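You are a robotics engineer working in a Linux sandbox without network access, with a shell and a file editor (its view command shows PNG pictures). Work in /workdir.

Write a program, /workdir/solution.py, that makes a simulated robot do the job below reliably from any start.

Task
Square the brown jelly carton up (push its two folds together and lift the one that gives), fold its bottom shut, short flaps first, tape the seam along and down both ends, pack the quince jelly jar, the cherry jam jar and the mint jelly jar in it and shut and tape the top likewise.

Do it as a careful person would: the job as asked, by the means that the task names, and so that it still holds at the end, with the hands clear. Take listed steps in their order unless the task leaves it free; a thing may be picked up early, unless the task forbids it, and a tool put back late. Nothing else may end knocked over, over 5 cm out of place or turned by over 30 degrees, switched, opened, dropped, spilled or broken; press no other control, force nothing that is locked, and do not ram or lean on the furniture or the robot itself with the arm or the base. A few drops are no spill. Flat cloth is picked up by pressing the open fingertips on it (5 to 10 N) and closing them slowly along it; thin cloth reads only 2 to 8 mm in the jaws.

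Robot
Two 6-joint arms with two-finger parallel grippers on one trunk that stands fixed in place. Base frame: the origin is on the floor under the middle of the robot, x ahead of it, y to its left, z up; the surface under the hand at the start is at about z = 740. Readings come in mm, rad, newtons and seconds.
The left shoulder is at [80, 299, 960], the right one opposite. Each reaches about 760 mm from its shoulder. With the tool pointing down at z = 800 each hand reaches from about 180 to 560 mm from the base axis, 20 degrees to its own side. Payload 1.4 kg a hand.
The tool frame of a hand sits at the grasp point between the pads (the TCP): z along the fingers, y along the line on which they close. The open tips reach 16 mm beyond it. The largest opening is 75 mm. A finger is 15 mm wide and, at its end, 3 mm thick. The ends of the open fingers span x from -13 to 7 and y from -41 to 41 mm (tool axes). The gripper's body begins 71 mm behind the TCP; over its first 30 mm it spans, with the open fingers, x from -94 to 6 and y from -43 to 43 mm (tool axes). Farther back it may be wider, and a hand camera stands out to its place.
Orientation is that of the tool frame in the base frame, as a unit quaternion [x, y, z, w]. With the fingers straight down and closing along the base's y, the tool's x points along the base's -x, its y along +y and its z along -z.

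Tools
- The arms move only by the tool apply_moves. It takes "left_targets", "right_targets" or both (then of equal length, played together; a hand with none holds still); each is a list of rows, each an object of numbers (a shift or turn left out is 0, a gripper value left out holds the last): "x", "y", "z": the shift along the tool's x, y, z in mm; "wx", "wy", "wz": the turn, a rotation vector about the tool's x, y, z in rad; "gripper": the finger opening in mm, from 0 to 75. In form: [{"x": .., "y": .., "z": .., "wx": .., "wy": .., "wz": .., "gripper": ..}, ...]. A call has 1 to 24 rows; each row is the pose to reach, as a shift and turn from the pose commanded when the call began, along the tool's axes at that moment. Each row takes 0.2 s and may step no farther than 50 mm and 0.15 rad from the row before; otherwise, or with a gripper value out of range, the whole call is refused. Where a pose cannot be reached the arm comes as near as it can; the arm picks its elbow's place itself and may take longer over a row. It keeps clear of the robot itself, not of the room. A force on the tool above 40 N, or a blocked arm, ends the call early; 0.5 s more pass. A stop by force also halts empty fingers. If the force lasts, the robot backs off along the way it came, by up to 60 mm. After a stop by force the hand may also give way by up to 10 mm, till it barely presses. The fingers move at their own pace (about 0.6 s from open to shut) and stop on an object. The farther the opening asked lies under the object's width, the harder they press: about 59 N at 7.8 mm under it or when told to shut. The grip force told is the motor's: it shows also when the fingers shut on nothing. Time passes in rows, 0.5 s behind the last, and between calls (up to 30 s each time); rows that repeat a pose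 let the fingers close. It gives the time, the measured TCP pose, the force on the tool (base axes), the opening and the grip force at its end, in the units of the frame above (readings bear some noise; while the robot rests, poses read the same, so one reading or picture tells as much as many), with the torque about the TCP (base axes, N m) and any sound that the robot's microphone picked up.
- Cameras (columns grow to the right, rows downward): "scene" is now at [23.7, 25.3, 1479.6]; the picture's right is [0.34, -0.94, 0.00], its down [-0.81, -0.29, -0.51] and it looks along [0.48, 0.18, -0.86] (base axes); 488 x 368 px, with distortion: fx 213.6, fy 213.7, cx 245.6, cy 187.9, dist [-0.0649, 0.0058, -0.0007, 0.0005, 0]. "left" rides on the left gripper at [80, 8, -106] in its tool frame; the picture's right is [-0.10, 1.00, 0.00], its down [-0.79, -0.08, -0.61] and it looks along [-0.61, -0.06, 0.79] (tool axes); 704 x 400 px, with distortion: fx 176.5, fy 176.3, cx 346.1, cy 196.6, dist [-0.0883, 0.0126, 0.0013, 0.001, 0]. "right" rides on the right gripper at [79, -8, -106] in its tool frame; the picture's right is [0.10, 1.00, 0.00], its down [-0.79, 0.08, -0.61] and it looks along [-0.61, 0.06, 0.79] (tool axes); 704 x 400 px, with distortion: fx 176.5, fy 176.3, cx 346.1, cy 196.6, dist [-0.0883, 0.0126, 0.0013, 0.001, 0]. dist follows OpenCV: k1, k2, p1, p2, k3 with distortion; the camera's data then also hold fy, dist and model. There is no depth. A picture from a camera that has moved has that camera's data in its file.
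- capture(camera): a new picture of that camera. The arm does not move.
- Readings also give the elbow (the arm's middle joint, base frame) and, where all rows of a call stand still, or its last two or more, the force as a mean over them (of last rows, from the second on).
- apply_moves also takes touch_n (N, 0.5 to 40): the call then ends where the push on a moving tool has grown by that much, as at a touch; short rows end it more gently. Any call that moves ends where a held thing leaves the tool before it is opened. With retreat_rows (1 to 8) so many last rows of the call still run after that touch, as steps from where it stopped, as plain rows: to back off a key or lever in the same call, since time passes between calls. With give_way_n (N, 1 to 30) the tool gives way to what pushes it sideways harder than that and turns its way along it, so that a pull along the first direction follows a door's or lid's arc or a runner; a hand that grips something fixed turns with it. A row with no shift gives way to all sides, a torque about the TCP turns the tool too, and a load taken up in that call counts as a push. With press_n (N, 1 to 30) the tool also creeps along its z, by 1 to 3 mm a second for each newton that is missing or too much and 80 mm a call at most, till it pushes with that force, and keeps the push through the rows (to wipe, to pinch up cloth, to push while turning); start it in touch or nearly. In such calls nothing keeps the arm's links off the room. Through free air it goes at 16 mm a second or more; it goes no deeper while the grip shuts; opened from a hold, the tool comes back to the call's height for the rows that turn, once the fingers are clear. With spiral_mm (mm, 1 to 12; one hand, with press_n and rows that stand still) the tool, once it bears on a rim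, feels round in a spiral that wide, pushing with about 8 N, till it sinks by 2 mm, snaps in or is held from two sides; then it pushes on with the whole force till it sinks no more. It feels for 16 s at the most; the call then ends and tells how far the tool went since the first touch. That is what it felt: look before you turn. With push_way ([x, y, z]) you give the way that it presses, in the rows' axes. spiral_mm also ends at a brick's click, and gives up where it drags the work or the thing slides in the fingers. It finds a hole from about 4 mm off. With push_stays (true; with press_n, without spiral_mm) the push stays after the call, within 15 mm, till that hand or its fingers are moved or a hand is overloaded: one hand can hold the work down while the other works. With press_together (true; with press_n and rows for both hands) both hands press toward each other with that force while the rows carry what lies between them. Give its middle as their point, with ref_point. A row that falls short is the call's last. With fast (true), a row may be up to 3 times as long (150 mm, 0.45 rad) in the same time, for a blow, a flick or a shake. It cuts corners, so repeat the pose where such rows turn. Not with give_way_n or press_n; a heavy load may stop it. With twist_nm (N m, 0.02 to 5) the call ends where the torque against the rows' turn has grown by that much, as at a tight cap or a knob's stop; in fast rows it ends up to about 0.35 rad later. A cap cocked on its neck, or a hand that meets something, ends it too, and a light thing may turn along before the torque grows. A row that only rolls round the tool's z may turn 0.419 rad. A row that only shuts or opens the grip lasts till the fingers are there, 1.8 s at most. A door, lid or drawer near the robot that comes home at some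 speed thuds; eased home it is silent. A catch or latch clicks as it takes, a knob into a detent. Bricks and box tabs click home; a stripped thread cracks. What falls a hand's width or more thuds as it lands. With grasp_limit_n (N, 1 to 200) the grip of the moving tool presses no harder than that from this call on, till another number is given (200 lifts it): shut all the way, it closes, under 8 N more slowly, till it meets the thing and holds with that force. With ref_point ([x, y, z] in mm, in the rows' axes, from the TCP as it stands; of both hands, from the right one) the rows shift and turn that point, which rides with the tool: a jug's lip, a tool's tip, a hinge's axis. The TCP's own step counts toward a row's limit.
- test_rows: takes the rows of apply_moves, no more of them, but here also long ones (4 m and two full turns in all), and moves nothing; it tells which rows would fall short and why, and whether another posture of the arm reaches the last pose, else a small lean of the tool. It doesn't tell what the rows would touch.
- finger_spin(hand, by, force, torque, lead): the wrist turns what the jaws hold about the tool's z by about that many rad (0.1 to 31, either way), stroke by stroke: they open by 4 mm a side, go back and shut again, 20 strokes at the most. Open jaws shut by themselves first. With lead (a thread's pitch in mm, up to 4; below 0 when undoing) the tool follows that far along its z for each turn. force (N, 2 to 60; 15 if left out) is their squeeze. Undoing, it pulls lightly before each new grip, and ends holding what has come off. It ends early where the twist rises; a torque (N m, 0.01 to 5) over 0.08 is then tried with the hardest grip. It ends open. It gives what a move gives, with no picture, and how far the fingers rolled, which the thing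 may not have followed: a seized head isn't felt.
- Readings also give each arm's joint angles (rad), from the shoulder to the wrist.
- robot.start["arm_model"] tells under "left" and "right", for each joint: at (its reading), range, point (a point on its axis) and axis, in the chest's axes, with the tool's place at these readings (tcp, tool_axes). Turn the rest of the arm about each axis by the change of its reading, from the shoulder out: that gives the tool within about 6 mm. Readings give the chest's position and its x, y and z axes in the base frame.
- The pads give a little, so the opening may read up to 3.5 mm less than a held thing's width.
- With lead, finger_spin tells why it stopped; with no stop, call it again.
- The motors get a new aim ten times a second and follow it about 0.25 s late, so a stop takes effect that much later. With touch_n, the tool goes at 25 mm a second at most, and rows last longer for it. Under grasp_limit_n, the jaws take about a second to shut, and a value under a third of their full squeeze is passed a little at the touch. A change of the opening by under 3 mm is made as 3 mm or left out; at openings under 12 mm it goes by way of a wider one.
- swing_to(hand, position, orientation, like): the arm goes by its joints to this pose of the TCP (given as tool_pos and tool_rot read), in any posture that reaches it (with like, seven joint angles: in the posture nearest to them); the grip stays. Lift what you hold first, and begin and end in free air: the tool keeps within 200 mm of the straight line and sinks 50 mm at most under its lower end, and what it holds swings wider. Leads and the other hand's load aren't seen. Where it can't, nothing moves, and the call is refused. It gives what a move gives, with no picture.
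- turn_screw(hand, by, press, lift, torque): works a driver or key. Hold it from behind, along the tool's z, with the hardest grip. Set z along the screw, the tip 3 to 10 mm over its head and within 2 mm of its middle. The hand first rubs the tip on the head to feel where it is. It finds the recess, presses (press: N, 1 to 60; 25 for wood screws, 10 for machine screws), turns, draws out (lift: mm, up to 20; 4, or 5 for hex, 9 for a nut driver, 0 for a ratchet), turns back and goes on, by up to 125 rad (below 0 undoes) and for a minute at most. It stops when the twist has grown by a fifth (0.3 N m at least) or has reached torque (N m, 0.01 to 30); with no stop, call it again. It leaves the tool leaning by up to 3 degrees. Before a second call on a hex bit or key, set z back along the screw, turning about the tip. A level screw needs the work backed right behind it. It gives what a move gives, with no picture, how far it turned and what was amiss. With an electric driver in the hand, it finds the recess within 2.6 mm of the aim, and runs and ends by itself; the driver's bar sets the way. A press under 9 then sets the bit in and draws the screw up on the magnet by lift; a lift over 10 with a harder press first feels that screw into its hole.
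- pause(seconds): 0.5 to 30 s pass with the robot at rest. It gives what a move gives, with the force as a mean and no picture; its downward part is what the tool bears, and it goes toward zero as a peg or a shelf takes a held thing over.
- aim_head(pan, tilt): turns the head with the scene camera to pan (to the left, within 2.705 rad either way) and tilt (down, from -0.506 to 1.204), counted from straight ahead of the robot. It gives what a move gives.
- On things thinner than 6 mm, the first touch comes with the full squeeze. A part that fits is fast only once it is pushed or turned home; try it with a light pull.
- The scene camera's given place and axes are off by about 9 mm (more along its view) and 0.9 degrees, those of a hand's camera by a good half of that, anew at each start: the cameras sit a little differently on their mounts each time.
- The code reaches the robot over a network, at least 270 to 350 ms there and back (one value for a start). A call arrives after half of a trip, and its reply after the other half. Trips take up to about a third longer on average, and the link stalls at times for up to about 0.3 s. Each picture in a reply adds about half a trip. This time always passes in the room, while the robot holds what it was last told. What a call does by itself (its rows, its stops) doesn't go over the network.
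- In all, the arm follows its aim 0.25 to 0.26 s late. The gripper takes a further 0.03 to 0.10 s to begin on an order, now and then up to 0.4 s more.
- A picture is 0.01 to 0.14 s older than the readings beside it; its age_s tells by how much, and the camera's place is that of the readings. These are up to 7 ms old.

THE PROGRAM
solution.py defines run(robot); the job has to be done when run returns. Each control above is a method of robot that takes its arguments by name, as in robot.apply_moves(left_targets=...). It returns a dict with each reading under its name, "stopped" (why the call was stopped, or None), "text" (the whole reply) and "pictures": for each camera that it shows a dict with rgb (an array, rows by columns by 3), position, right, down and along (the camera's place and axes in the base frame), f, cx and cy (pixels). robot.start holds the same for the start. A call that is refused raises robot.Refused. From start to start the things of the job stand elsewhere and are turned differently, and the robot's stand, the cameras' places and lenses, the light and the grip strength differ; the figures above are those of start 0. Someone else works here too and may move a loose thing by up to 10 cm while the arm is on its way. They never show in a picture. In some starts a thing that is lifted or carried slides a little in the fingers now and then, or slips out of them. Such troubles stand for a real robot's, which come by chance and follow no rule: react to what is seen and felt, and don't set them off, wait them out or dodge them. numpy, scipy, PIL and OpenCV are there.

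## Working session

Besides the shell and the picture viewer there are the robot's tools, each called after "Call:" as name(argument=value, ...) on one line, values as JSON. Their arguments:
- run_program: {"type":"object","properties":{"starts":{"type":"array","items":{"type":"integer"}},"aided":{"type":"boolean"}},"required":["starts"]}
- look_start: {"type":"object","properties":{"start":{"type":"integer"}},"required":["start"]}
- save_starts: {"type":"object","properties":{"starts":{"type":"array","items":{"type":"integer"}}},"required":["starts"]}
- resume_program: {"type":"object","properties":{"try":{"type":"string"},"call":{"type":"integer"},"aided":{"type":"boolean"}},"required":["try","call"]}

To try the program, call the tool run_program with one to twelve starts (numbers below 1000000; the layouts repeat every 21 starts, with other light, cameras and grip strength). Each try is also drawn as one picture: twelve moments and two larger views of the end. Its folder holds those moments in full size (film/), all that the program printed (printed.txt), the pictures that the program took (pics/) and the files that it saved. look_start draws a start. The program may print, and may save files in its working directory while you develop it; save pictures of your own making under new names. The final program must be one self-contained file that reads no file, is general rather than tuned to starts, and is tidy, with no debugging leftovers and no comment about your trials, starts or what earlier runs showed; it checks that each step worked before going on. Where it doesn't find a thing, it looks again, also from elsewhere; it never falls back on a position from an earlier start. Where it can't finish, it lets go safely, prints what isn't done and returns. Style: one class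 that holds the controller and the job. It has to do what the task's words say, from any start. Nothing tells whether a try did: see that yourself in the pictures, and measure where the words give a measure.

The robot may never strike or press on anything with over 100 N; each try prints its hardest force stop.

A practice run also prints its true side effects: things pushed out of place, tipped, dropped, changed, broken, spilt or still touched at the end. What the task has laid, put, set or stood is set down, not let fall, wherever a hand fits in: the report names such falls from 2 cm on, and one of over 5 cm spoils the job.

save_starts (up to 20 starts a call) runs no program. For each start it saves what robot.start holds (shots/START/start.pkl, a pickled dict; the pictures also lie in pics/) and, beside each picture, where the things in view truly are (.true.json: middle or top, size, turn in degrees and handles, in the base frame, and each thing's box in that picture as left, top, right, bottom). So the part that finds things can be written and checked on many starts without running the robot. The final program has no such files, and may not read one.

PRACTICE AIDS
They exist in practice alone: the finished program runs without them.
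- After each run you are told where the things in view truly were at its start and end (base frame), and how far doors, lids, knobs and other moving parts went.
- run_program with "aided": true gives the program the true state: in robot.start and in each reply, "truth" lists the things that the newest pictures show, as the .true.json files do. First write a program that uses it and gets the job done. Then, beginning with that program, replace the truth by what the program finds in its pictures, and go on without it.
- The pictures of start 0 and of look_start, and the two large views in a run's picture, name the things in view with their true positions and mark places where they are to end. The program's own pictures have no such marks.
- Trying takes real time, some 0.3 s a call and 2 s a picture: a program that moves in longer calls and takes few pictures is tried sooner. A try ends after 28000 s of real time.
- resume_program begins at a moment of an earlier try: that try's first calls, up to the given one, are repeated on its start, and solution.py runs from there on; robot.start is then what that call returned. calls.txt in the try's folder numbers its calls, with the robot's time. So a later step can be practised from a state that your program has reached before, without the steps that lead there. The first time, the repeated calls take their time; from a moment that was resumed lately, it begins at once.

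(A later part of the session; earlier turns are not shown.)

View /workdir/runs/089_start156/film.png

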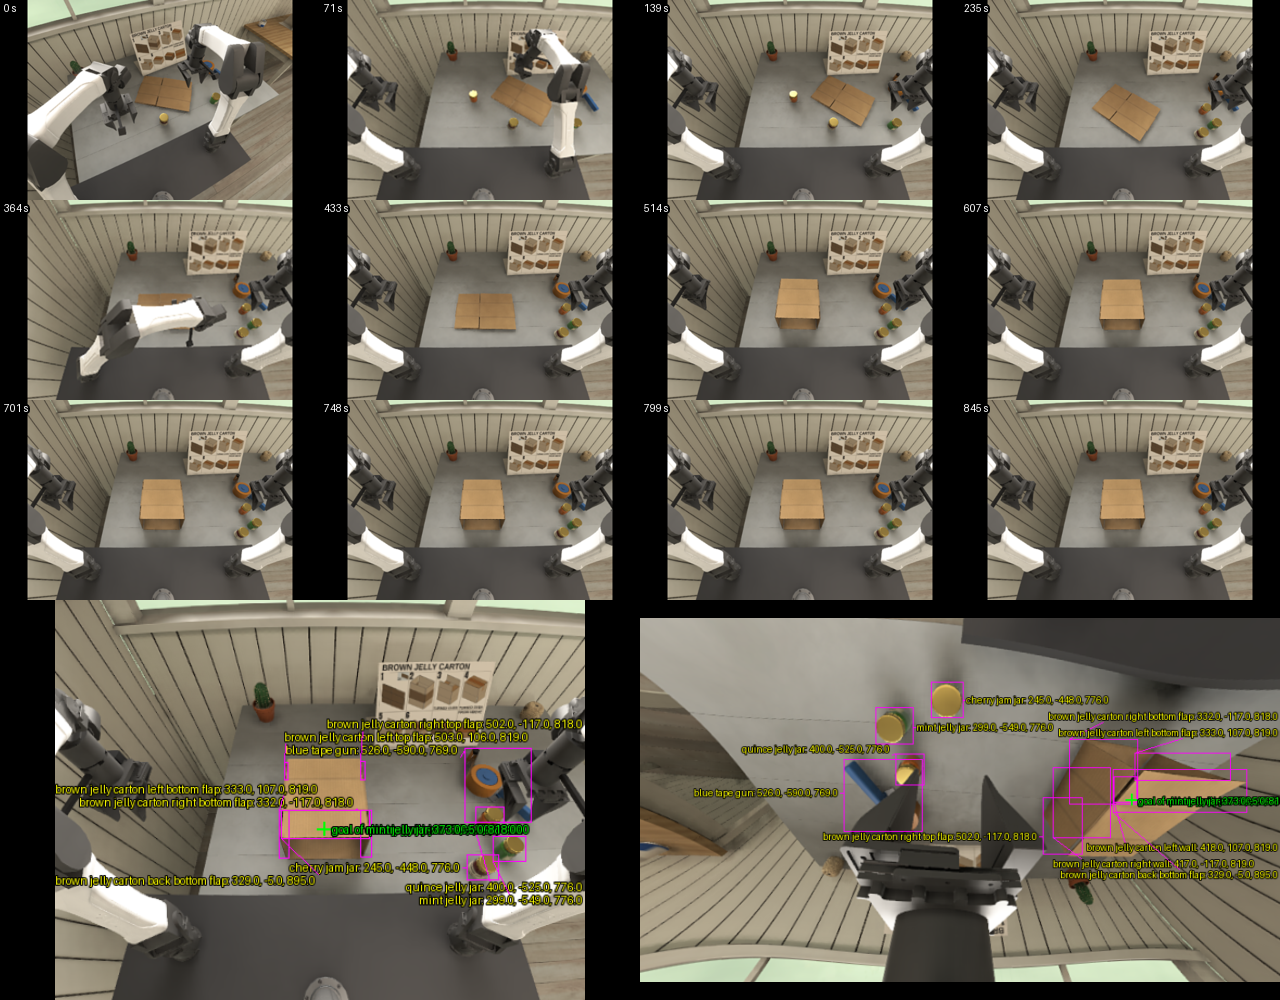

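```bash
cd /workdir && ls && wc -l src/*.py && grep -n "def " src/e_steps.py
```

```text
__pycache__
build.sh
dev
lg.sh
mk.sh
pics
runs
shots
solution.py
src
src_068
src_072
src_073
src_078
src_082
src_083
src_084
src_088
src_089
start0
t
tmp
tools_mont.py
v.py
   282 src/a_geometry.py
   447 src/b_vision.py
   103 src/c_ways.py
   559 src/d_job.py
   792 src/e_steps.py
  2183 total
4:    def grasp(self, hand, at, slope, height, skip=None):
12:    def packing_grasp(self, name, at):
17:    def take_jar(self, hand, name, way):
36:    def put_jar(self, hand, name, way):
44:    def free_spots(self, name, costs):
51:    def shift_jar(self, name, costs):
64:    def right_jar(self, name, jar):
84:    def in_the_way(self, points):
90:    def clear_jars(self):
98:        def depth(points):
111:    def pack(self, name):
129:        def inside(place, z, slope, grip=None):
149:    def place_in_carton(self, point):
155:    def count_as_packed(self, name, views):
168:    def flat_site(self):
171:    def next_slide(self, state):
180:    def slide(self):
190:            def stroke(place, R, opening, force):
214:    def best(self, plans, skip='carton'):
226:    def approach(self, ways):
232:    def lower_folds(self):
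238:    def pop_open(self):
243:        def folds(angle, push=0, radius=151, out=2.5, gap=0):
272:    def square_up(self):
274:        def fork(angle, down=0, over=0, out=0):
279:        def stop(back, up, slope=58):
312:    def tip_over(self, inward, reach, grip, roll, start, top, end):
314:        def hold(at, share=0, gap=0, force=8, line=-EY):
328:    def stand_up(self):
341:    def drag(self, x, y, yaw, tolerance=14):
343:        def pinch(state, side, place, slope, way_round):
370:    def turn_upright(self):
398:    def read_flaps(self, flaps, least, most):
404:    def fold_short_flaps(self):
408:        def push(left, left_force, right, right_force, out=0):
429:    def long_flap(self, hand):
437:    def on_flap(self, flap, angle, out=0, force=None):
443:    def fold_long(self, flaps, beside=lambda angle: {}):
455:    def fold_in_turn(self, left, right):
459:        def near(angle, force=0, out=0, sideways=0):
463:        def brace(angle):
466:        def holding(angle):
478:    def fold_long_flaps(self):
488:        def spread(opening, roll, force, shared=0, slope=50):
506:    def carrying_room(self, start, end, skip='all'):
509:    def fetch_gun(self, goal=None):
532:    def swivel_gun(self, inward):
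545:    def push_gun(self, shift):
560:    def choose_gun_stand(self):
590:    def take_gun(self, grip):
605:    def carry_gun(self, goal):
619:    def home_pose(self, start=None):
626:    def return_gun(self):
639:    def put_gun(self, way, pose):
647:    def seal(self, x):
662:    def tape(self):
668:        def place(along, up):
671:        def roll(along, up, tilt, ahead=0, down=0):
675:        def run(rows, steer=False):
682:        def beside(up, force=NONE):
728:    def gun_shift(self):
738:    def check_tape(self):
757:    def steps(self):
771:    def attempt(self, step, *arguments):
779:    def work(self):
791:def run(robot):
```

```bash
cd /workdir && sed -n 1,330p src/e_steps.py
```

```text
    # ------------------------------------------------------------ jars

    def grasp(self, hand, at, slope, height, skip=None):
        """The best way to grip a jar standing there with the fingers leaning so, and the room that it leaves."""
        outward, turns = bearing(at - FOOT[hand]), np.arange(-100, 101, 20)
        ways = [Way(level(at, height), leaning(heading(outward + by), slope), 75) for by in turns]
        rooms = self.room(hand, [[way, backed(way, 35), *run_up(way)] for way in ways], skip)
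        k = np.argmax(np.minimum(rooms, 22) - np.abs(turns) / 10)
        return ways[k], rooms[k]

    def packing_grasp(self, name, at):
        """The hand, the way and the room for gripping a jar by its lid, as the carton is narrow."""
        options = [(hand, *self.grasp(hand, at, -SLOTS[name][2], JAR_TOP - 4, name)) for hand in HANDS]
        return max(options, key=lambda option: option[2])

    def take_jar(self, hand, name, way):
        """Picks a jar up, after looking at it again from just short of the grip if the hand doesn't hide it."""
        at, upright = self.jars[name], way.R[2, 2] < -0.95
        self.handled.add(name)
        self.travel(hand, run_up(way)[0])
        if upright:
            self.follow(hand, run_up(way)[1], step=15)
        for view in map(self.look, (hand, 'scene') if way.R[2, 2] < -0.8 else ('scene',)):
            near = [jar for jar in find_jars(view, at, 130) if ball_distance(self.things(name), jar.at) > 0]
            shifts = [jar.at - at for jar in near if norm(jar.at - at) < 25]
            if shifts and view.name == hand:
                at = at + (shifts[0] if way.R[2, 2] < -0.9 else (shifts[0] @ way.R[:, 1]) * way.R[:, 1])
            if shifts:
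                break
        else:
            if upright or in_sight(view, at) or not self.tries and any(jar.score > 0.8 for jar in near):
                raise RuntimeError('the jar is not where it was')
        self.pick(hand, way._replace(p=level(at, way.p[2])), 35, 52, jar_balls(at), JAR_WEIGHT, at - 38 * UP)

    def put_jar(self, hand, name, way):
        del self.jars[name]
        try:
            self.put(hand, way)
        finally:
            self.jars[name] = level(way.p, JAR_TOP)
        self.park()

    def free_spots(self, name, costs):
        """The cells of the map where a jar has room, the cheapest first."""
        taken = ball_distance(self.things(name), GRID + 30 * UP) < 62
        taken |= (panel_distance(self.panels(), GRID + 30 * UP) < 60) | (self.free < 50)
        costs = np.where(taken, np.inf, costs + 150 * self.hidden + 0.1 * norm(GRID - self.jars[name]))[::2, ::2]
        return GRID[::2, ::2].reshape(-1, 3)[np.argsort(costs, None)[:np.isfinite(costs).sum()]]

    def shift_jar(self, name, costs):
        """Carries a jar to the cheapest free cell of the map that a hand can take it to."""
        grips = [(hand, slope, TABLE + 45 + slope / 5) for slope in (0, 20, 35, 48, 58) for hand in HANDS]
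        grips = [(grip, way) for grip in grips
                 for way, room in [self.grasp(grip[0], self.jars[name], *grip[1:], name)] if room > 8]
        for spot, ((hand, slope, height), way) in product(self.free_spots(name, costs), grips):
            if abs(norm((spot - FOOT[hand])[:2]) - 330 - 4.5 * slope) < 150 and SIDE[hand] * spot[1] > -200:
                end, room = self.grasp(hand, spot, slope, height, name)
                if room > 12 and (self.on_map(REACH, spot) > 470 or self.packing_grasp(name, spot)[2] > 20):
                    self.take_jar(hand, name, way)
                    return self.put_jar(hand, name, end)
        raise RuntimeError('there is nowhere to put a jar')

    def right_jar(self, name, jar):
        """Stands a fallen jar up; if no hand can, first lays it down elsewhere with its lid toward the robot."""
        self.jars[name], across, plans = level(jar.at, JAR_TOP), cross(UP, jar.axis), []
        self.handled.add(name)
        self.park()
        grips = [Way(jar.at + 12 * jar.axis, frame(lean(-jar.axis, slope), way_round * across), 75)
                 for slope in range(-48, 57, 8) for way_round in (1, -1)]
        spots = self.free_spots(name, AWKWARD + 0.3 * norm(GRID - jar.at))[:200:25]
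        for hand in HANDS:
            reached = [grip for grip in grips if self.room(hand, [[grip, *run_up(grip)]], name) > 0]
            for grip, spot, yaw, rise in product(reached, spots, range(0, 360, 30), (0, 90)):
                R = turn(UP, yaw - bearing(jar.axis)) @ turn(across, -rise)
                end = Way(level(spot, TABLE + 26 + rise / 10) + R @ (grip.p - jar.at), R @ grip.R, 75)
                cost = norm(spot - jar.at) / 20 + (0 if rise else 100 + abs(wrap(yaw - bearing(FOOT[hand] - spot))))
                plans.append((hand, cost, [grip, end, *run_up(grip), *run_up(end)]))
        hand, (grip, end, *_) = self.best(plans, name)
        self.travel(hand, run_up(grip)[0])
        self.pick(hand, grip, 35, 52, np.c_[jar.at + vec([-14], [14]) * jar.axis, [34, 34]], JAR_WEIGHT, jar.at)
        self.put_jar(hand, name, end)

    def in_the_way(self, points):
        """How deep points lie in the space that hands and carton sweep."""
        x, y, _ = np.moveaxis(points - self.site, -1, 0)
        return np.maximum(np.minimum(155 - np.abs(x - 420), 470 - np.abs(y - 10)),
                          np.minimum(220 - np.abs(x - 420), 190 - np.abs(y)))

    def clear_jars(self):
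        """Takes the jars out of the way of the work, the lying carton's way to its place included."""
        states = [self.carton]
        if self.stance == 'lying' and self.carton[WALL_ANGLE] < SQUARE:
            while self.carton[WALL_ANGLE] < AJAR and self.next_slide(states[-1]).any():
                states += list(states[-1] + np.linspace(0.25, 1, 4)[:, None] * self.next_slide(states[-1]))
            states.append(sheared(states[-1], 150))

        def depth(points):
            swept = np.min([panel_distance(carton_panels(self.stance, state), points + 30 * UP) for state in states], 0)
            kept = ball_distance(self.gun_room, points + 45 * UP)
            return np.max([self.in_the_way(points), 55 - swept, 58 - kept], 0)

        for _ in range(3 * len(SLOTS)):
            names = [name for name, at in self.jars.items() if depth(level(at, TABLE)) > 0]
            if not names:
                return
            costs = np.interp(depth(GRID), [-45, -12, -8, 500], [0, 70, 1e4, 1.05e4]) + AWKWARD
            self.shift_jar(min(names, key=lambda name: self.on_map(REACH, self.jars[name])), costs)
        raise RuntimeError('the jars stay in the way')

    def pack(self, name):
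        """Stands a jar in the carton; one that is far off is first brought nearer."""
        along, across, slope = SLOTS[name]
        self.park()
        self.locate()
        if self.tries and self.count_as_packed(name, map(self.look, ('scene', *HANDS))):
            return
        self.drag(345, 0, 180, 40)
        self.find_jars()
        for _ in range(3):
            hand, way, room = self.packing_grasp(name, self.jars[name])
            if room > 10:
                break
            self.shift_jar(name, AWKWARD + 1e3 * (panel_distance(self.panels(), GRID) < 130))
        else:
            raise RuntimeError('a jar is out of reach')
        middle, d, i = self.carton_frame()

        def inside(place, z, slope, grip=None):
            return Way(level(middle + place * d + across * i, z), leaning(-d, -slope), grip)

        self.take_jar(hand, name, way)
        origin = self.jars.pop(name)
        try:
            self.travel(hand, inside(10, 1003, -18))
            self.confirm()
            first = min(along, 62) if not 0 < along < 60 else 15
            self.follow(hand, inside(15, 940, -5), inside(first, 900, slope), step=25)
            self.settle(hand)
            self.follow(hand, inside(first, 828, slope), inside(along, 828, slope), step=18)
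            self.release(hand, inside(along, 814 if along > 0 else 811, slope, 61))
            self.follow(hand, inside(along, 880, slope), inside(10, 960, -12), inside(10, 1000, -18), step=30)
            if not any(self.count_as_packed(name, views) for views in ([self.look(hand)], self.views([middle]))):
                raise RuntimeError('a jar does not stand in the carton')
        except RuntimeError:
            self.jars[name] = origin
            raise

    def place_in_carton(self, point):
        """A point's place along and across the upright carton, or None if it lies outside."""
        middle, d, i = self.carton_frame()
        place = vec(d, i) @ (point - middle)
        return place if self.stance == 'upright' and (np.abs(place) < (HALF_LENGTH, HALF_WIDTH)).all() else None

    def count_as_packed(self, name, views):
        """Whether a view shows a jar in the carton besides those already packed."""
        for view in views:
            for jar in find_jars(view, self.carton, 130):
                place = self.place_in_carton(jar.at)
                if place is not None and all(norm(place - other) > 32 for other in self.packed.values()):
                    self.packed[name] = place
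                    self.jars.pop(name, None)
                    return True
        return False

    # ------------------------------------------------------------ squaring up

    def flat_site(self):
        return np.r_[self.site[:2] + (420, -22), -90, FLAT, np.zeros(8)]

    def next_slide(self, state):
        """The next change that takes the flat carton toward its place: first shifts, then turns."""
        miss = self.flat_site() - sheared(state, FLAT)
        miss[2], miss[3:] = wrap(miss[2]), 0
        if norm(miss[:2]) < 18 and abs(miss[2]) < 5:
            return 0 * miss
        miss[2] = np.clip(miss[2], -70, 70) if norm(miss[:2]) < 70 else 0
        return miss

    def slide(self):
        """Slides the flat carton to its place under the fingertips: one hand shifts it, both hands turn it."""
        for _ in range(7):
            self.take_stock()
            change = self.next_slide(self.carton)
            if not change.any():
                return
            states = sheared(self.carton, FLAT) + np.linspace(0, 1, 7)[:, None] * change
            above = 45 + 150 * sin(self.carton[WALL_ANGLE])

            def stroke(place, R, opening, force):
                ways = [fingertip(level(state, TABLE + 9) + turn(UP, state[2]) @ place, R, opening, -force * UP)
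                        for state in states]
                return [backed(ways[0], above), *ways, backed(ways[-1], above)]

            if change[2]:
                place = vec(135 * sin(states[3, 2]), 105 * cos(states[3, 2]), 0)
                choices = [[(hand, 2 * slope, stroke(SIDE[hand] * place, leaning(EX, slope), 0, 7))
                            for slope in (11, 22, 33)] for hand in HANDS]
            else:
                holds = product(HANDS, (-100, 0, 100), heading(np.arange(0, 360, 30)), (0, 15, 30))
                choices = [[(hand, abs(place) / 20 + slope / 5, stroke(place * EX, leaning(toward, slope), 75, 12))
                            for hand, place, toward, slope in holds]]
            paths = {hand: ways[1:-1] for hand, ways in map(self.best, choices)}
            first = {hand: ways[0] for hand, ways in paths.items()}
            self.approach(raised(first, above))
            self.move(raised(first, 12), step=15)
            self.move(raised(first, 0), first, step=4)
            self.expect('lying', self.carton + change)
            self.move(*[{hand: dragging(*ways[k:k + 2]) for hand, ways in paths.items()} for k in range(6)], step=12)
            last = {hand: ways[-1] for hand, ways in paths.items()}
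            self.move(last, raised(last, 0), raised(last, above))
        raise RuntimeError('the flat carton does not slide to its place')

    def best(self, plans, skip='carton'):
        """Of plans, each a hand, a cost and ways, the cheapest that leaves enough room; a new try asks for less."""
        rated = []
        for hand in {plan[0] for plan in plans}:
            own = [plan for plan in plans if plan[0] == hand]
            rooms = self.room(hand, [ways for _, _, ways in own], skip)
            rated += [(min(room, 40) - cost - 1e3 * (room < 0), hand, ways)
                      for room, (_, cost, ways) in zip(rooms, own) if room > -4 - self.tries]
        if not rated:
            raise RuntimeError('no hand reaches there')
        return max(rated, key=lambda plan: plan[0])[1:]

    def approach(self, ways):
        """Brings the hands to their first ways, and looks whether the carton is still there."""
        for hand, way in ways.items():
            self.travel(hand, way)
        self.confirm()

    def lower_folds(self):
        """The edges of the wall that the carton lies on, the direction from left to right, and the cameras' side."""
        u = heading(self.carton[2])
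        middle = carton_middle('lying', sheared(self.carton, 0)) - 75 * u
        return middle - 110 * u, middle + 110 * u, u, cross(u, UP)

    def pop_open(self):
        """Pushes the two folds together, lifts the one that gives, and holds the walls square."""
        (left, right, u, camera), start = self.lower_folds(), self.carton[WALL_ANGLE]
        stop, right, rise = level(left - 8 * u, TABLE + TIP_CORNER), right - 6 * u, 0

        def folds(angle, push=0, radius=151, out=2.5, gap=0):
            tip = hinged(right, -u, angle - 90, radius + gap, out - 3.5)[0] + rise * UP
            return {'left': fingertip(stop, edgewise(u, 50, camera), 0, push * u - 3 * UP),
                    'right': fingertip(tip, edgewise(-u, 50, camera), 0, -push * u)}

        # The right fingertip has to meet its fold within 2 mm in height, so it first feels for the table.
        touch = folds(start, gap=30)
        touch['right'] = touch['right']._replace(p=level(touch['right'].p, touch['left'].p[2]), force=-3 * UP)
        self.approach(raised(touch, 45))
        self.move(raised(touch, 10), raised(touch, 0), touch, touch, step=7)
        rise = self.felt('right')[2] - stop[2] + (self.tries + 1) % 3 - 1
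        height = folds(start)['right'].p[2]
        self.move(folds(start, gap=30))
        for gap in (22, 15, *range(9, -25, -3)):
            self.move(folds(start, gap=gap))
            lag = self.felt('right', NONE) - level(self.goal['right'].p, height)
            if lag @ u > 5:
                break
            rise -= 0.6 * lag[2]
        stop, right = self.felt('left'), right + (gap + lag @ u) * u
        self.move(*[folds(start, push) for push in range(2, 6)], step=4)
        self.move(*[folds(*row) for row in POP if start < 8 or row[0] > start + 5 and row[1] < 10], step=15)
        share, _, state = self.fit(self.look('scene'), 'lying', sheared(self.carton, 90))
        if share < 0.55 or state[WALL_ANGLE] < 70:
            self.move(*[folds(angle, 0, 145, 8) for angle in (65, 40, 20)], folds(10, gap=25), step=15)
            raise RuntimeError('the carton stays flat')
        self.guesses.append(('lying', sheared(state, 30)))
        self.expect('lying', state)

    def square_up(self):
        """Opens the carton and bends its walls well past square, a fold between the jaws, as they spring back."""
        def fork(angle, down=0, over=0, out=0):
            _, along, outward = hinged(right, -u, angle - 90, 0)
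            tip = right + 150 * along + ((3 - 12 * cos(angle / 2)) / sin(angle / 2) + out) * unit(along + u)
            return fingertip(tip, edgewise(-u, min(62, 90 - angle / 2), camera), 24, -down * along - over * outward)

        def stop(back, up, slope=58):
            return fingertip(left - back * u + up * UP, edgewise(u, slope, camera))

        self.take_stock()
        if self.carton[WALL_ANGLE] > SQUARE:
            return
        popped = self.carton[WALL_ANGLE] < AJAR
        if popped:
            self.slide()
            self.pop_open()
        (left, right, u, camera), start = self.lower_folds(), self.carton[WALL_ANGLE]
        if popped:
            self.move(*[{'left': stop(2, 0), 'right': fork(start, 3, 3, out)} for out in (12, 6, 0, 0)])
        else:
            self.approach({'left': stop(25, 35), 'right': fork(start, out=55)})
            self.move({'left': stop(14, 0), 'right': fork(start, out=20)},
                      {'left': stop(4, 0), 'right': fork(start)}, step=10)
        self.follow('right', *[fork(a, np.interp(a, [35, 70], [1, 4]), np.interp(a, [35, 80], [1, 3]))
                               for a in np.arange(106, start, -8)[::-1]])
        self.follow('left', stop(105, 25), stop(200, 70, 35))
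        self.follow('right', *[fork(a, np.interp(a, [114, 140], [3.5, 2.5]), np.interp(a, [114, 140], [3.5, 6]))
                               for a in np.linspace(114, 142, 6)], step=15)
        self.wait(4 + 4 * self.tries)
        self.follow('right', *[fork(a, 2, (a - 90) / 20) for a in (130, 120, 110, 100, 90)], fork(88), fork(86, out=50))
        self.guesses += [('lying', sheared(self.carton, angle)) for angle in (60, 75)]
        self.expect('lying', sheared(self.carton, 86))
        self.park()
        self.locate()
        if self.carton[WALL_ANGLE] < SQUARE:
            raise RuntimeError('the carton springs back')

    # ------------------------------------------------------------ turning and moving the carton

    def tip_over(self, inward, reach, grip, roll, start, top, end):
        """Takes the carton between the open hands and turns its top away from the robot by a quarter."""
        def hold(at, share=0, gap=0, force=8, line=-EY):
            angle = roll + 90 * share
            tilt = min(18, np.degrees(np.arcsin(min(1, 0.225 / abs(cos(angle))))))
            return clamp(at, line, reach + gap, angle, tilt + gap / 3, grip, force)

        self.approach(hold(start + 15 * UP, 0, 28, 0, inward))
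        self.move(*[hold(start, 0, gap, force, inward) for gap, force in ((22, 0), (0, 0), (0, 8))], step=10)
        above = vec(start[0], end[1], top)
        self.move(hold(start + 10 * UP, line=inward), hold(above),
                  *[hold(above + share * (level(end, top) - above), share) for share in np.linspace(0, 1, 16)[1:]],
                  hold(end + 15 * UP, 1), step=15)
        self.move(hold(end - 2 * UP, 1), step=4)
        self.move(hold(end, 1, 0, 0), hold(end, 1, 8, 0), hold(end, 0.85, 26, 0), step=10)

    def stand_up(self):
        """Stands the square carton on its top flaps, bottom up."""
        self.take_stock()
```

```bash
cd /workdir && sed -n 330,800p src/e_steps.py
```

```text
        self.take_stock()
        if self.stance == 'lying':
            middle, d, _ = self.carton_frame()
            end = self.site + vec(390, 0, 866)
            self.tip_over(d, 114, 60, -55, middle, 905, end)
            self.expect('stilted', np.r_[end[:2], 90, 90, np.zeros(8)])
            self.park()
            self.locate()
        if self.stance != 'stilted':
            raise RuntimeError('the carton has not turned')

    def drag(self, x, y, yaw, tolerance=14):
        """Pinches a long flap's edge and draws the standing carton to a place."""
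        def pinch(state, side, place, slope, way_round):
            inward, angle = -side * heading(state[2] + 90), state[9 - side]
            hinge = carton_middle(self.stance, state) + LONG_HINGE * UP - HALF_WIDTH * inward
            return Way(hinged(hinge + place * heading(state[2]), inward, angle, FLAP - 23, -3.5)[0],
                       turn(cross(UP, inward), angle) @ leaning(way_round * heading(state[2]), slope), 45)

        for extra in (0, 0.4, 0.8, 1.2):
            self.park()
            self.locate()
            change = np.r_[self.site[:2] + (x, y) - self.carton[:2], yaw - self.carton[2], np.zeros(9)]
            if max(norm(change[:2]), 2.8 * abs(change[2])) < tolerance + self.tries:
                return
            stroke, plans = change + np.clip(extra * change, -FLAP_GIVE, FLAP_GIVE), []
            sides = [side for side in (1, -1) if self.carton[9 - side] < 65]
            for hand, *grip in product(HANDS, sides, (-60, 0, 60), (-15, 0, 15, 30), (1, -1)):
                ways = [pinch(state, *grip) for state in self.carton + np.linspace(0, 1, 7)[:, None] * stroke]
                plans.append((hand, abs(grip[1]) / 20, [backed(ways[0], 0, 62), *ways, backed(ways[-1], 0, 62)]))
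            hand, ways = self.best(plans)
            self.approach({hand: ways[0]})
            self.follow(hand, ways[1])
            self.follow(hand, *[ways[1]._replace(grip=0)] * 2, grasp_limit_n=30)
            self.expect(self.stance, self.carton + change)
            self.follow(hand, *[backed(way, 3)._replace(grip=0) for way in ways[1:-1]], ways[-2]._replace(grip=0),
                        step=18, swing=0.08)
            self.follow(hand, ways[-2], ways[-2], ways[-1], grasp_limit_n=200)
        raise RuntimeError('the carton does not follow to its place')

    def turn_upright(self):
        """Turns the carton in two quarter turns onto its taped bottom."""
        self.take_stock()
        if self.stance == 'stilted':
            if abs(self.carton[2] - 180) > 6:
                middle = carton_middle(self.stance, self.carton)
                self.approach(clamp(middle + 20 * UP, -EY, 150, 0, 27, 75))
                self.move(*[clamp(middle, -EY, reach, 0, 27, 75, force)
                            for reach, force in ((132, 0), (82, 0), (82, 3), (82, 3), (82, 0), (110, 0))], step=10)
                self.expect('stilted', np.r_[self.carton[:2], 180, self.carton[3:]])
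                self.locate()
            middle, _, i = self.carton_frame()
            end = self.site + vec(420, 0, 853)
            self.tip_over(i, 80, 40, -50, middle, 925, end)
            self.expect('on end', np.r_[end[:2], -90, 90, np.zeros(4), np.full(4, 90)])
            self.locate()
        if self.stance == 'on end':
            middle, d, i = self.carton_frame()
            end = self.site + vec(345, 0, 806)
            self.tip_over(d, 80, 40, -42, middle - 14 * i, 885, end)
            self.expect('upright', np.r_[end[:2], 180, 90, np.full(4, 90), np.zeros(4)])
            self.park()
            self.locate()
        if self.stance != 'upright':
            raise RuntimeError('the carton has not turned')

    # ------------------------------------------------------------ flaps

    def read_flaps(self, flaps, least, most):
        view = self.look('scene')
        for flap in flaps:
            self.estimate[CARTON[8 + flap]] = flap_angle(view, self.stance, self.carton, flap, least, most)
        return self.carton[8:][list(flaps)]

    def fold_short_flaps(self):
        self.drag(395, 0, 90)
        middle, d, _ = self.carton_frame()

        def push(left, left_force, right, right_force, out=0):
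            ways = {}
            for hand, angle, force in (('left', left, left_force), ('right', right, right_force)):
                inward = -SIDE[hand] * d
                tip, _, outward = hinged(middle + SHORT_HINGE * UP - HALF_LENGTH * inward, inward, angle, 55, out)
                slope = np.interp(angle, [0, 90, 98, 150], [60, 45, 35, 20])
                ways[hand] = fingertip(tip, leaning(inward, slope), 20, -force * outward)
            return ways

        start, crease = self.carton[[9, 11]], CREASE[self.stance]
        self.approach(push(start[0], 0, start[1], 0, 45))
        self.move(push(start[0], 0, start[1], 0, 15), *[push(*row) for row in FOLD + crease if row[0] >= start.min()])
        self.wait(5 + 3 * self.tries)
        self.move(*[push(*row) for row in crease[::-1]], *[push(a, 0, a, 0) for a in (80, 60, 45)],
                  push(45, 0, 45, 0, 40))
        self.estimate[CARTON[[9, 11]]] = 90 if self.stance == 'stilted' else 62, 90
        self.park()
        self.locate()
        if (self.read_flaps((1, 3), 0, 110) < (76 if self.stance == 'stilted' else 45, 76)).any():
            raise RuntimeError('a short flap springs back')

    def long_flap(self, hand):
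        """A hand's work on the long flap on its side: its push is corrected by how far the fingertip lags."""
        middle, d, i = self.carton_frame()
        inward = SIDE[hand] * i
        hinge = middle + LONG_HINGE * UP - HALF_WIDTH * inward + (50 if self.packed else 35) * d
        return SimpleNamespace(hand=hand, hinge=hinge, inward=inward, toward=heading(-65 * SIDE[hand]), push=0, pull=0,
                               start=max(self.carton[9 + SIDE[hand]] - 8, 0))

    def on_flap(self, flap, angle, out=0, force=None):
        flap.tip, flap.along, flap.outward = hinged(flap.hinge, flap.inward, angle, 55, out)
        if force is None:
            force = NONE if out else flap.pull * flap.along - (7.7 * min(angle / 21, 1) + flap.push) * flap.outward
        return fingertip(flap.tip, leaning(flap.toward, np.interp(angle, [0, 90], [70, 52])), 0, force)

    def fold_long(self, flaps, beside=lambda angle: {}):
        """Folds long flaps level; beside gives the way of a hand that meanwhile holds something down."""
        self.move({flap.hand: self.on_flap(flap, flap.start, 8) for flap in flaps})
        for angle in (0, 8, 16, 26, 38, 50, 62, 74, 85):
            ways = {flap.hand: self.on_flap(flap, max(angle, flap.start), 4 * (angle < flap.start)) for flap in flaps}
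            self.move(ways | beside(angle))
            for flap in flaps:
                lag = flap.tip - self.felt(flap.hand)
                flap.push = np.clip(flap.push - 0.18 * lag @ flap.outward, -3, 5)
                flap.pull = np.clip(flap.pull + 0.18 * lag @ flap.along, -1.2, 1.2)
        self.move({flap.hand: self.on_flap(flap, 90, force=-9 * UP) for flap in flaps})

    def fold_in_turn(self, left, right):
        """Folds the long flaps one by one, as the near short flap has to be held down on the jars."""
        middle, d, i = self.carton_frame()

        def near(angle, force=0, out=0, sideways=0):
            tip, _, outward = hinged(middle + SHORT_HINGE * UP + HALF_LENGTH * d - 30 * i, -d, angle, 34, out)
            return fingertip(tip, leaning(-d, np.interp(angle, [55, 90], [35, 15])), 0, sideways * i - force * outward)

        def brace(angle):
            return 4 * min(1, angle / 16) * cos(angle)

        def holding(angle):
            slope, force = (np.interp(angle, [50, 74], ends) for ends in ((33, 52), (20, 9)))
            return fingertip(tip, leaning(right.toward, slope), 0, -force * UP - brace(angle) * (angle < 55) * i)

        self.approach({'left': near(55, 0, 70), 'right': self.on_flap(right, 0, 50)})
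        self.follow('left', near(55, 0, 10), near(62, 2), near(75, 6), near(90, 10), near(98, 20), step=12)
        self.fold_long([right], lambda angle: {'left': near(98, 20, 0, brace(angle))})
        tip, outside = self.felt('right'), self.on_flap(left, 0, 50)
        self.follow('left', near(98), near(90, 0, 115), backed(outside, 70), outside)
        self.follow('right', fingertip(tip, leaning(right.toward, 44), 0, -11 * UP), holding(0))
        self.fold_long([left], lambda angle: {'right': holding(angle)})

    def fold_long_flaps(self):
        """Folds both long flaps. The left hand then spreads its fingers over the two, and the right one is free."""
        left, right = map(self.long_flap, HANDS)
        if self.packed and right.start < 15:
            self.fold_in_turn(left, right)
        else:
            self.approach({flap.hand: self.on_flap(flap, flap.start, 40) for flap in (left, right)})
            self.fold_long([left, right])
        tip = self.felt('left')

        def spread(opening, roll, force, shared=0, slope=50):
            R = turn(left.toward, roll) @ leaning(left.toward, slope)
            way = fingertip(tip - opening / 2 * R[:, 1], R, opening, -force * UP)
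            return way._replace(point=TIP + opening / 2 * (1 - shared) * EY)

        self.follow('left', *[spread(opening, -15, 9) for opening in (0, 12, 24, 36, 48, 56, 56)], spread(56, -6, 9),
                    spread(56, 0, 9), spread(56, 0, 12, 0.7))
        at = self.felt('right')
        self.follow('right', *[fingertip(at - out * right.inward + up * UP, leaning(right.toward, 52))
                               for out, up in ((0, 0), (20, 25), (130, 100))])
        self.follow('left', spread(56, 0, 13, 1, 40), spread(56, 0, 18, 1, 28))
        self.estimate[CARTON[UPPER_FLAPS]] = 90
        if self.read_flaps((0, 2), 30, 100).min() < 62:
            raise RuntimeError('a long flap springs back')
        self.estimate[CARTON[UPPER_FLAPS]] = 90

    # ------------------------------------------------------------ taping

    def carrying_room(self, start, end, skip='all'):
        return self.room('right', [ways for _, _, ways in gun_carries(start, end)], skip).max()

    def fetch_gun(self, goal=None):
        """Slides the gun to where it is better to carry from, pinching the end of its handle askew if need be."""
        (at, axes), end_of_handle, plans = self.gun, BUTT + vec(11, 0, 5), []
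        inward = heading(bearing(FOOT['right'] - at - axes @ BUTT))
        for shift, by in product((0, 40, 80, 120), range(-45, 46, 15)):
            pose = at + shift * inward, turn(UP, by) @ axes
            centres = gun_balls(*pose)[:, :3]
            gaps = np.minimum(ball_distance(self.things('gun'), centres), panel_distance(self.panels(), centres) + 5)
            cost = shift / 10 + abs(by) / 5 + 2 * max(30 - gaps.min(), 0)
            cost += 20 * max(40 - self.on_map(self.table, pose[0]), 0)
            cost -= 2 * min(self.carrying_room(pose, goal or pose, 'gun' if goal else 'all'), 30)
            for slope, skew in product((0, 30, 45, 55), range(-40, 41, 10)):
                grip = Way(at + axes @ end_of_handle, leaning(turn(UP, skew) @ axes[:, 0], slope), 75)
                end = Way(pose[0] + pose[1] @ end_of_handle, leaning(pose[1][:, 0], slope), 75)
                plans.append(('right', cost + abs(skew) / 4, [grip, end, *run_up(grip), *run_up(end)]))
        if failure(self.best, plans, 'gun'):
            return self.swivel_gun(inward)
        grip, end = self.best(plans, 'gun')[1][:2]
        self.travel('right', run_up(grip)[0])
        self.close_on('right', grip, 15)
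        self.follow('right', end._replace(grip=0), step=12)
        self.follow('right', end, end, *run_up(end)[::-1], step=15, grasp_limit_n=200)

    def swivel_gun(self, inward):
        """Turns the gun's handle toward the robot under one fingertip, which reaches farther than a pinch."""
        at, axes = self.gun
        tip, plans = at + axes @ (BUTT + vec(7, 0, 12)), []
        stroke = np.clip(130 * axes[:, 1] @ inward, -55, 55) * axes[:, 1] + 20 * inward - 10 * UP
        for slope, side in product((30, 45, 56, 60, 64), (1, -1)):
            way = fingertip(tip, edgewise(turn(UP, -14 * side) @ -inward, slope, side * EY), 0, -4.5 * UP)
            plans.append(('right', 1.5 * slope, [way, way._replace(p=way.p + stroke), backed(way, 25, 15)]))
        way, end, above = self.best(plans, 'gun')[1]
        self.travel('right', above)
        self.follow('right', backed(way, 10), backed(way, 0), way, step=6)
        self.follow('right', dragging(way, end), end, backed(end, 0), backed(end, 45), step=10)

    def push_gun(self, shift):
        """Pushes the gun at the end of its handle, and toward its point of balance so that it keeps its heading."""
        at, axes = self.gun
        butt, line, plans = at + axes @ BUTT, axes @ unit(GUN_BALANCE - BUTT), []
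        for slope, skew, share in product((40, 50, 58), range(-50, 41, 10), (1, 0.7, 0.45)):
            way = fingertip(butt - 20 * line, leaning(turn(UP, skew) @ line, slope), 12)
            end = fingertip(butt + share * min(shift @ line, 65) * line, way.R, 12, 2 * line)
            ways = [backed(way, 45, 10), way, end, backed(end, 0, 25), backed(end, 45, 40)]
            plans.append(('right', abs(skew) / 2 - 60 * share, ways))
        ways = self.best(plans, 'gun')[1]
        self.travel('right', ways[0])
        self.follow('right', ways[1], step=15)
        self.settle('right')
        self.follow('right', *ways[2:], step=10)

    def choose_gun_stand(self):
        """Finds a pose for the gun, out of the way of the work, from which it can be taken with the grip for taping."""
        for _ in range(5):
            self.find_gun()
            if self.carrying_room(self.gun, self.gun) > 10:
                break
            self.fetch_gun()
        else:
            raise RuntimeError('the tape gun does not come nearer')
        spots = GRID[::2, ::2][((self.free > 55) & (norm((GRID - FOOT['right'])[..., :2]) < 600))[::2, ::2]]
        poses = [(level(spot, GUN_HEIGHT), turn(UP, yaw)) for spot in spots for yaw in range(0, 76, 15)]
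        balls = np.array([gun_balls(*pose)[:, :3] for pose in poses])
        costs = 2 * np.maximum(self.in_the_way(balls).max(1), 0)
        costs += np.maximum(35 - self.on_map(self.table, balls), 0).mean(1)
        costs += 200 * (panel_distance(carton_panels('lying', self.flat_site()), balls - 25 * UP).min(1) < 40)
        costs += 20 * self.on_map(self.hidden, balls).mean(1) + [0.1 * norm(at - self.gun[0]) for at, _ in poses]
        cheap = np.argsort(costs)[:1500]
        grips = [[on_gun(poses[k][0] + off * EX, poses[k][1], TAPING_GRIP) for off in (0, 18)] for k in cheap]
        rooms = self.room('right', [[grip, farther, *run_up(grip), *run_up(farther)] for grip, farther in grips], 'all')
        cheap = cheap[np.argsort(costs[cheap] - 2 * np.minimum(rooms, 22) + 1e3 * (rooms < 5))][:np.sum(rooms >= 5)]
        home = self.home_pose()
        for k in cheap[:300]:
            if all(self.carrying_room(pose, poses[k]) > 10 for pose in (self.gun, home)):
                grip, carry = on_gun(*poses[k], TAPING_GRIP), self.best(gun_carries(self.gun, poses[k]), 'all')[1]
                joints = [self.solve('right', way.p, way.R)[0] for way in (grip, *run_up(grip), *carry)]
                hands = [np.column_stack(self.balls('right', q, grip.grip)) for q in joints]
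                self.gun_stand, self.gun_room = poses[k], np.concatenate([gun_balls(*poses[k]), *hands])
                return
        raise RuntimeError('there is no place for the tape gun')

    def take_gun(self, grip):
        """Looks at the gun again from above the grip, and picks it up."""
        self.travel('right', run_up(on_gun(*self.gun, grip))[0])
        handle = self.gun[0] + self.gun[1] @ HANDLE
        for camera in ('right', 'scene'):
            gun = find_gun(self.look(camera), handle, 90)
            if gun and norm(gun[0] - self.gun[0]) < 25:
                self.gun = gun
                break
        else:
            if self.tries < 2:      # later, the hand may just be hiding it
                raise RuntimeError('the tape gun is not where it was')
        at, axes = self.gun
        self.pick('right', on_gun(at, axes, grip), 200, 22, gun_balls(at, axes), GUN_WEIGHT, at + axes @ GUN_BALANCE)

    def carry_gun(self, goal):
        for _ in range(5):
            self.find_gun()
            at, axes = self.gun
            if norm(at - goal[0]) < 25 and angle_between(axes, goal[1]) < 0.2:
                return
            if self.carrying_room(self.gun, goal, 'gun') < min(self.carrying_room(goal, goal, 'gun') - 5, 0):
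                self.fetch_gun(goal)
                continue
            start, end = self.best(gun_carries(self.gun, goal), 'gun')[1][:2]
            self.take_gun(start._replace(p=(start.p - at) @ axes, R=axes.T @ start.R))
            self.put_gun(end, goal)
        raise RuntimeError('the tape gun does not stay where it is laid')

    def home_pose(self, start=None):
        """Where the gun lay at first; a little turned and back along its handle, if the hand doesn't reach that far."""
        at, axes = self.gun_home
        poses = [(at - back * R[:, 0], R) for back in (0, 15, 30, 60, 90, 120)
                 for R in [turn(UP, by) @ axes for by in (0, -10, 10, -19, 19)]]
        return max(poses, key=lambda pose: min(self.carrying_room(start or pose, pose), 15) - norm(pose[0] - at) / 15)

    def return_gun(self):
        if not self.gun_home:
            return
        self.find_gun()
        if self.carrying_room(self.gun, self.gun) > 0:
            self.carry_gun(self.home_pose(self.gun))
        for _ in range(5):
            if norm(self.gun_home[0] - self.gun[0]) < 36:
                return
            self.push_gun(self.gun_home[0] - self.gun[0])
            self.find_gun()
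        raise RuntimeError('the tape gun does not go back to its place')

    def put_gun(self, way, pose):
        self.gun = None
        try:
            self.put('right', way)
        finally:
            self.gun = pose
        self.park('right')

    def seal(self, x):
        """Shuts the long flaps and tapes them."""
        self.take_stock()
        self.carry_gun(self.gun_stand)
        if self.tries:
            self.read_flaps((0, 2), 0, 90)
        self.drag(x, 6, 153, 14 if self.carton[8] < 20 else 18)
        try:
            self.fold_long_flaps()
            self.tape()
        except RuntimeError:
            self.estimate[CARTON[[8, 10]]] = np.minimum(self.carton[[8, 10]], 45)
            raise
        self.check_tape()

    def tape(self):
        """Takes the gun and tapes up the far end, along the seam and down the near end."""
        middle, d, i = self.carton_frame()
        top, drift = middle + 52 * UP, np.zeros(3)
        lever = (ROLLER - TAPING_GRIP.p) @ TAPING_GRIP.R    # from the TCP to the roller

        def place(along, up):
            return top + along * d + up * UP + np.interp(along, [104, 116], [0, 5]) * i

        def roll(along, up, tilt, ahead=0, down=0):
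            R = rolling_axes(d, tilt) @ TAPING_GRIP.R
            return Way(place(along, up) + drift - R @ lever, R, None, ahead * d - down * UP, lever)

        def run(rows, steer=False):
            for group in [[row] for row in rows] if steer else [rows]:
                self.follow('right', *[roll(*row) for row in group], step=5, swing=0.06)
                if steer:
                    lag = place(*group[0][:2]) - self.felt('right', lever)
                    drift[:] += 0.6 * np.clip(lag - (lag @ d) * d * bool(group[0][3]), -10, 10)

        def beside(up, force=NONE):
            return fingertip(top + (2.5 + up) * UP - 52 * i + 20 * d, leaning(heading(-105), 45), 0, force)

        self.take_gun(TAPING_GRIP)
        origin, self.gun = self.gun, None
        try:
            self.travel('right', roll(-176, -45, -2))
            shift = self.gun_shift()
            lever = lever + (shift[0] - 1.5) * TAPING_GRIP.R[0]
            # The tape catches only near the middle of the wall; it is then heard to come off the roll.
            for aside in (-1 - 1.4 * shift[2], -8, 16):
                top, self.heard = top + aside * i, ''
                self.follow('right', roll(-158, -LEG, -6), step=12)
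                run(TO_WALL, True)
                run(FIRST_END)
                if 'rip' in self.heard:
                    break
                run([(-155, 15, 0)])
            else:
                raise RuntimeError('the tape does not catch')
            for more in (0, 8, 16):
                run([(-128, 19 + more, 0), (more - 92, 19 + more, 2),
                     *[(more - 92, 13, 2, 0, down) for down in (1, 5)], SEAM[0]])
                if (place(*SEAM[0][:2]) - self.felt('right', lever)) @ d < 22:
                    break
                run([(-130, 0, 0)])
            else:
                raise RuntimeError('the roller does not get over the edge')
            held = self.goal['left']
            self.follow('left', backed(held, 0), backed(held, 25), beside(25), beside(2), beside(0, -18 * UP), step=12)
            run(SEAM[1:])
            run(OVER_EDGE, True)
            self.follow('left', beside(0, 3 * d - 19 * UP))
            self.heard = ''
            run(LAST_END)
            for tilt in (34, 28, 22):
                if tilt > 30 or 'snap' not in self.heard:
                    run([(125, -LEG, tilt, -5, 0)])
            run([(150, -LEG, 30), (170, 12 - LEG, 30)])
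            self.follow('left', beside(0), beside(45))
            self.park('left')
        except RuntimeError:
            self.gun = origin
            raise
        self.put_gun(on_gun(*self.gun_stand, TAPING_GRIP), self.gun_stand)

    def gun_shift(self):
        """How the gun sits in the fingers; the roller is off by more than the hub, being farther from them."""
        view = self.look('right')
        p, R = true_chain('right', self.errors('right'), view.q, view.loads)[:2]
        axes = R @ TAPING_GRIP.R.T
        shift = hub_shift(view, p - axes @ TAPING_GRIP.p, axes)
        if norm((shift - 1.5 * EX) / (12, 9, 9)) > 1:
            raise RuntimeError('the tape gun has slid in the fingers')
        return shift

    def check_tape(self):
        """Looks whether the tape lies along the seam and down both ends."""
        self.locate()
        middle, d, i = self.carton_frame()
        top = middle + 53 * UP
        shares = [taped(self.look('scene'), top, d, i, (-100, 100))]
        for hand in HANDS:
            edge = top + 113 * SIDE[hand] * d
            ways = (way for within in (55, 60, 70)
                    for way in self.viewpoints(hand, edge - 25 * UP, 1, -SIDE[hand] * d, within))
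            if way := next(ways, None):
                self.travel(hand, way)
                shares.append(taped(self.look(hand), edge, -UP, i, (10, 32)))
            self.park()
        if np.any(np.array(shares) < 0.7):
            raise RuntimeError('the tape does not hold')

    # ------------------------------------------------------------ the whole job

    def steps(self):
        return [('find the carton', self.find_flat_carton), ('calibrate', self.calibrate),
                ('find the jars and the tape gun', self.survey),
                ('find a place for the tape gun', self.choose_gun_stand),
                ('make room', self.slide), ('lay the tape gun ready', lambda: self.carry_gun(self.gun_stand)),
                ('calibrate there', self.calibrate),
                ('square the carton up', self.square_up), ('turn it bottom up', self.stand_up),
                ("fold the bottom's short flaps", self.fold_short_flaps), ('shut and tape the bottom', self.seal, 424),
                ('turn the carton upright', self.turn_upright),
                *[(f'pack the {name} jar', self.pack, name) for name in SLOTS],
                ("fold the top's short flaps", self.fold_short_flaps), ('shut and tape the top', self.seal, 444),
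                ('put the tape gun back', self.return_gun),
                ('take the hands clear', self.park)]

    def attempt(self, step, *arguments):
        """Tries a step a few times, and tells what went wrong last if it never works."""
        for self.tries in range(TRIES):
            trouble = failure(step, *arguments)
            if not trouble or all(failure(self.withdraw) for _ in range(TRIES)):
                break
        return trouble

    def work(self):
        """Does the steps in their order; after one that fails for good, only those that tidy up."""
        undone, steps = [], self.steps()
        for words, *step in steps:
            if undone and (words, *step) not in steps[-2:]:
                undone.append(words)
            elif trouble := self.attempt(*step):
                undone.append(f'{words} ({trouble})')
        if undone:
            print('Not done:', '; '.join(undone))


def run(robot):
    CartonPacker(robot).work()
```

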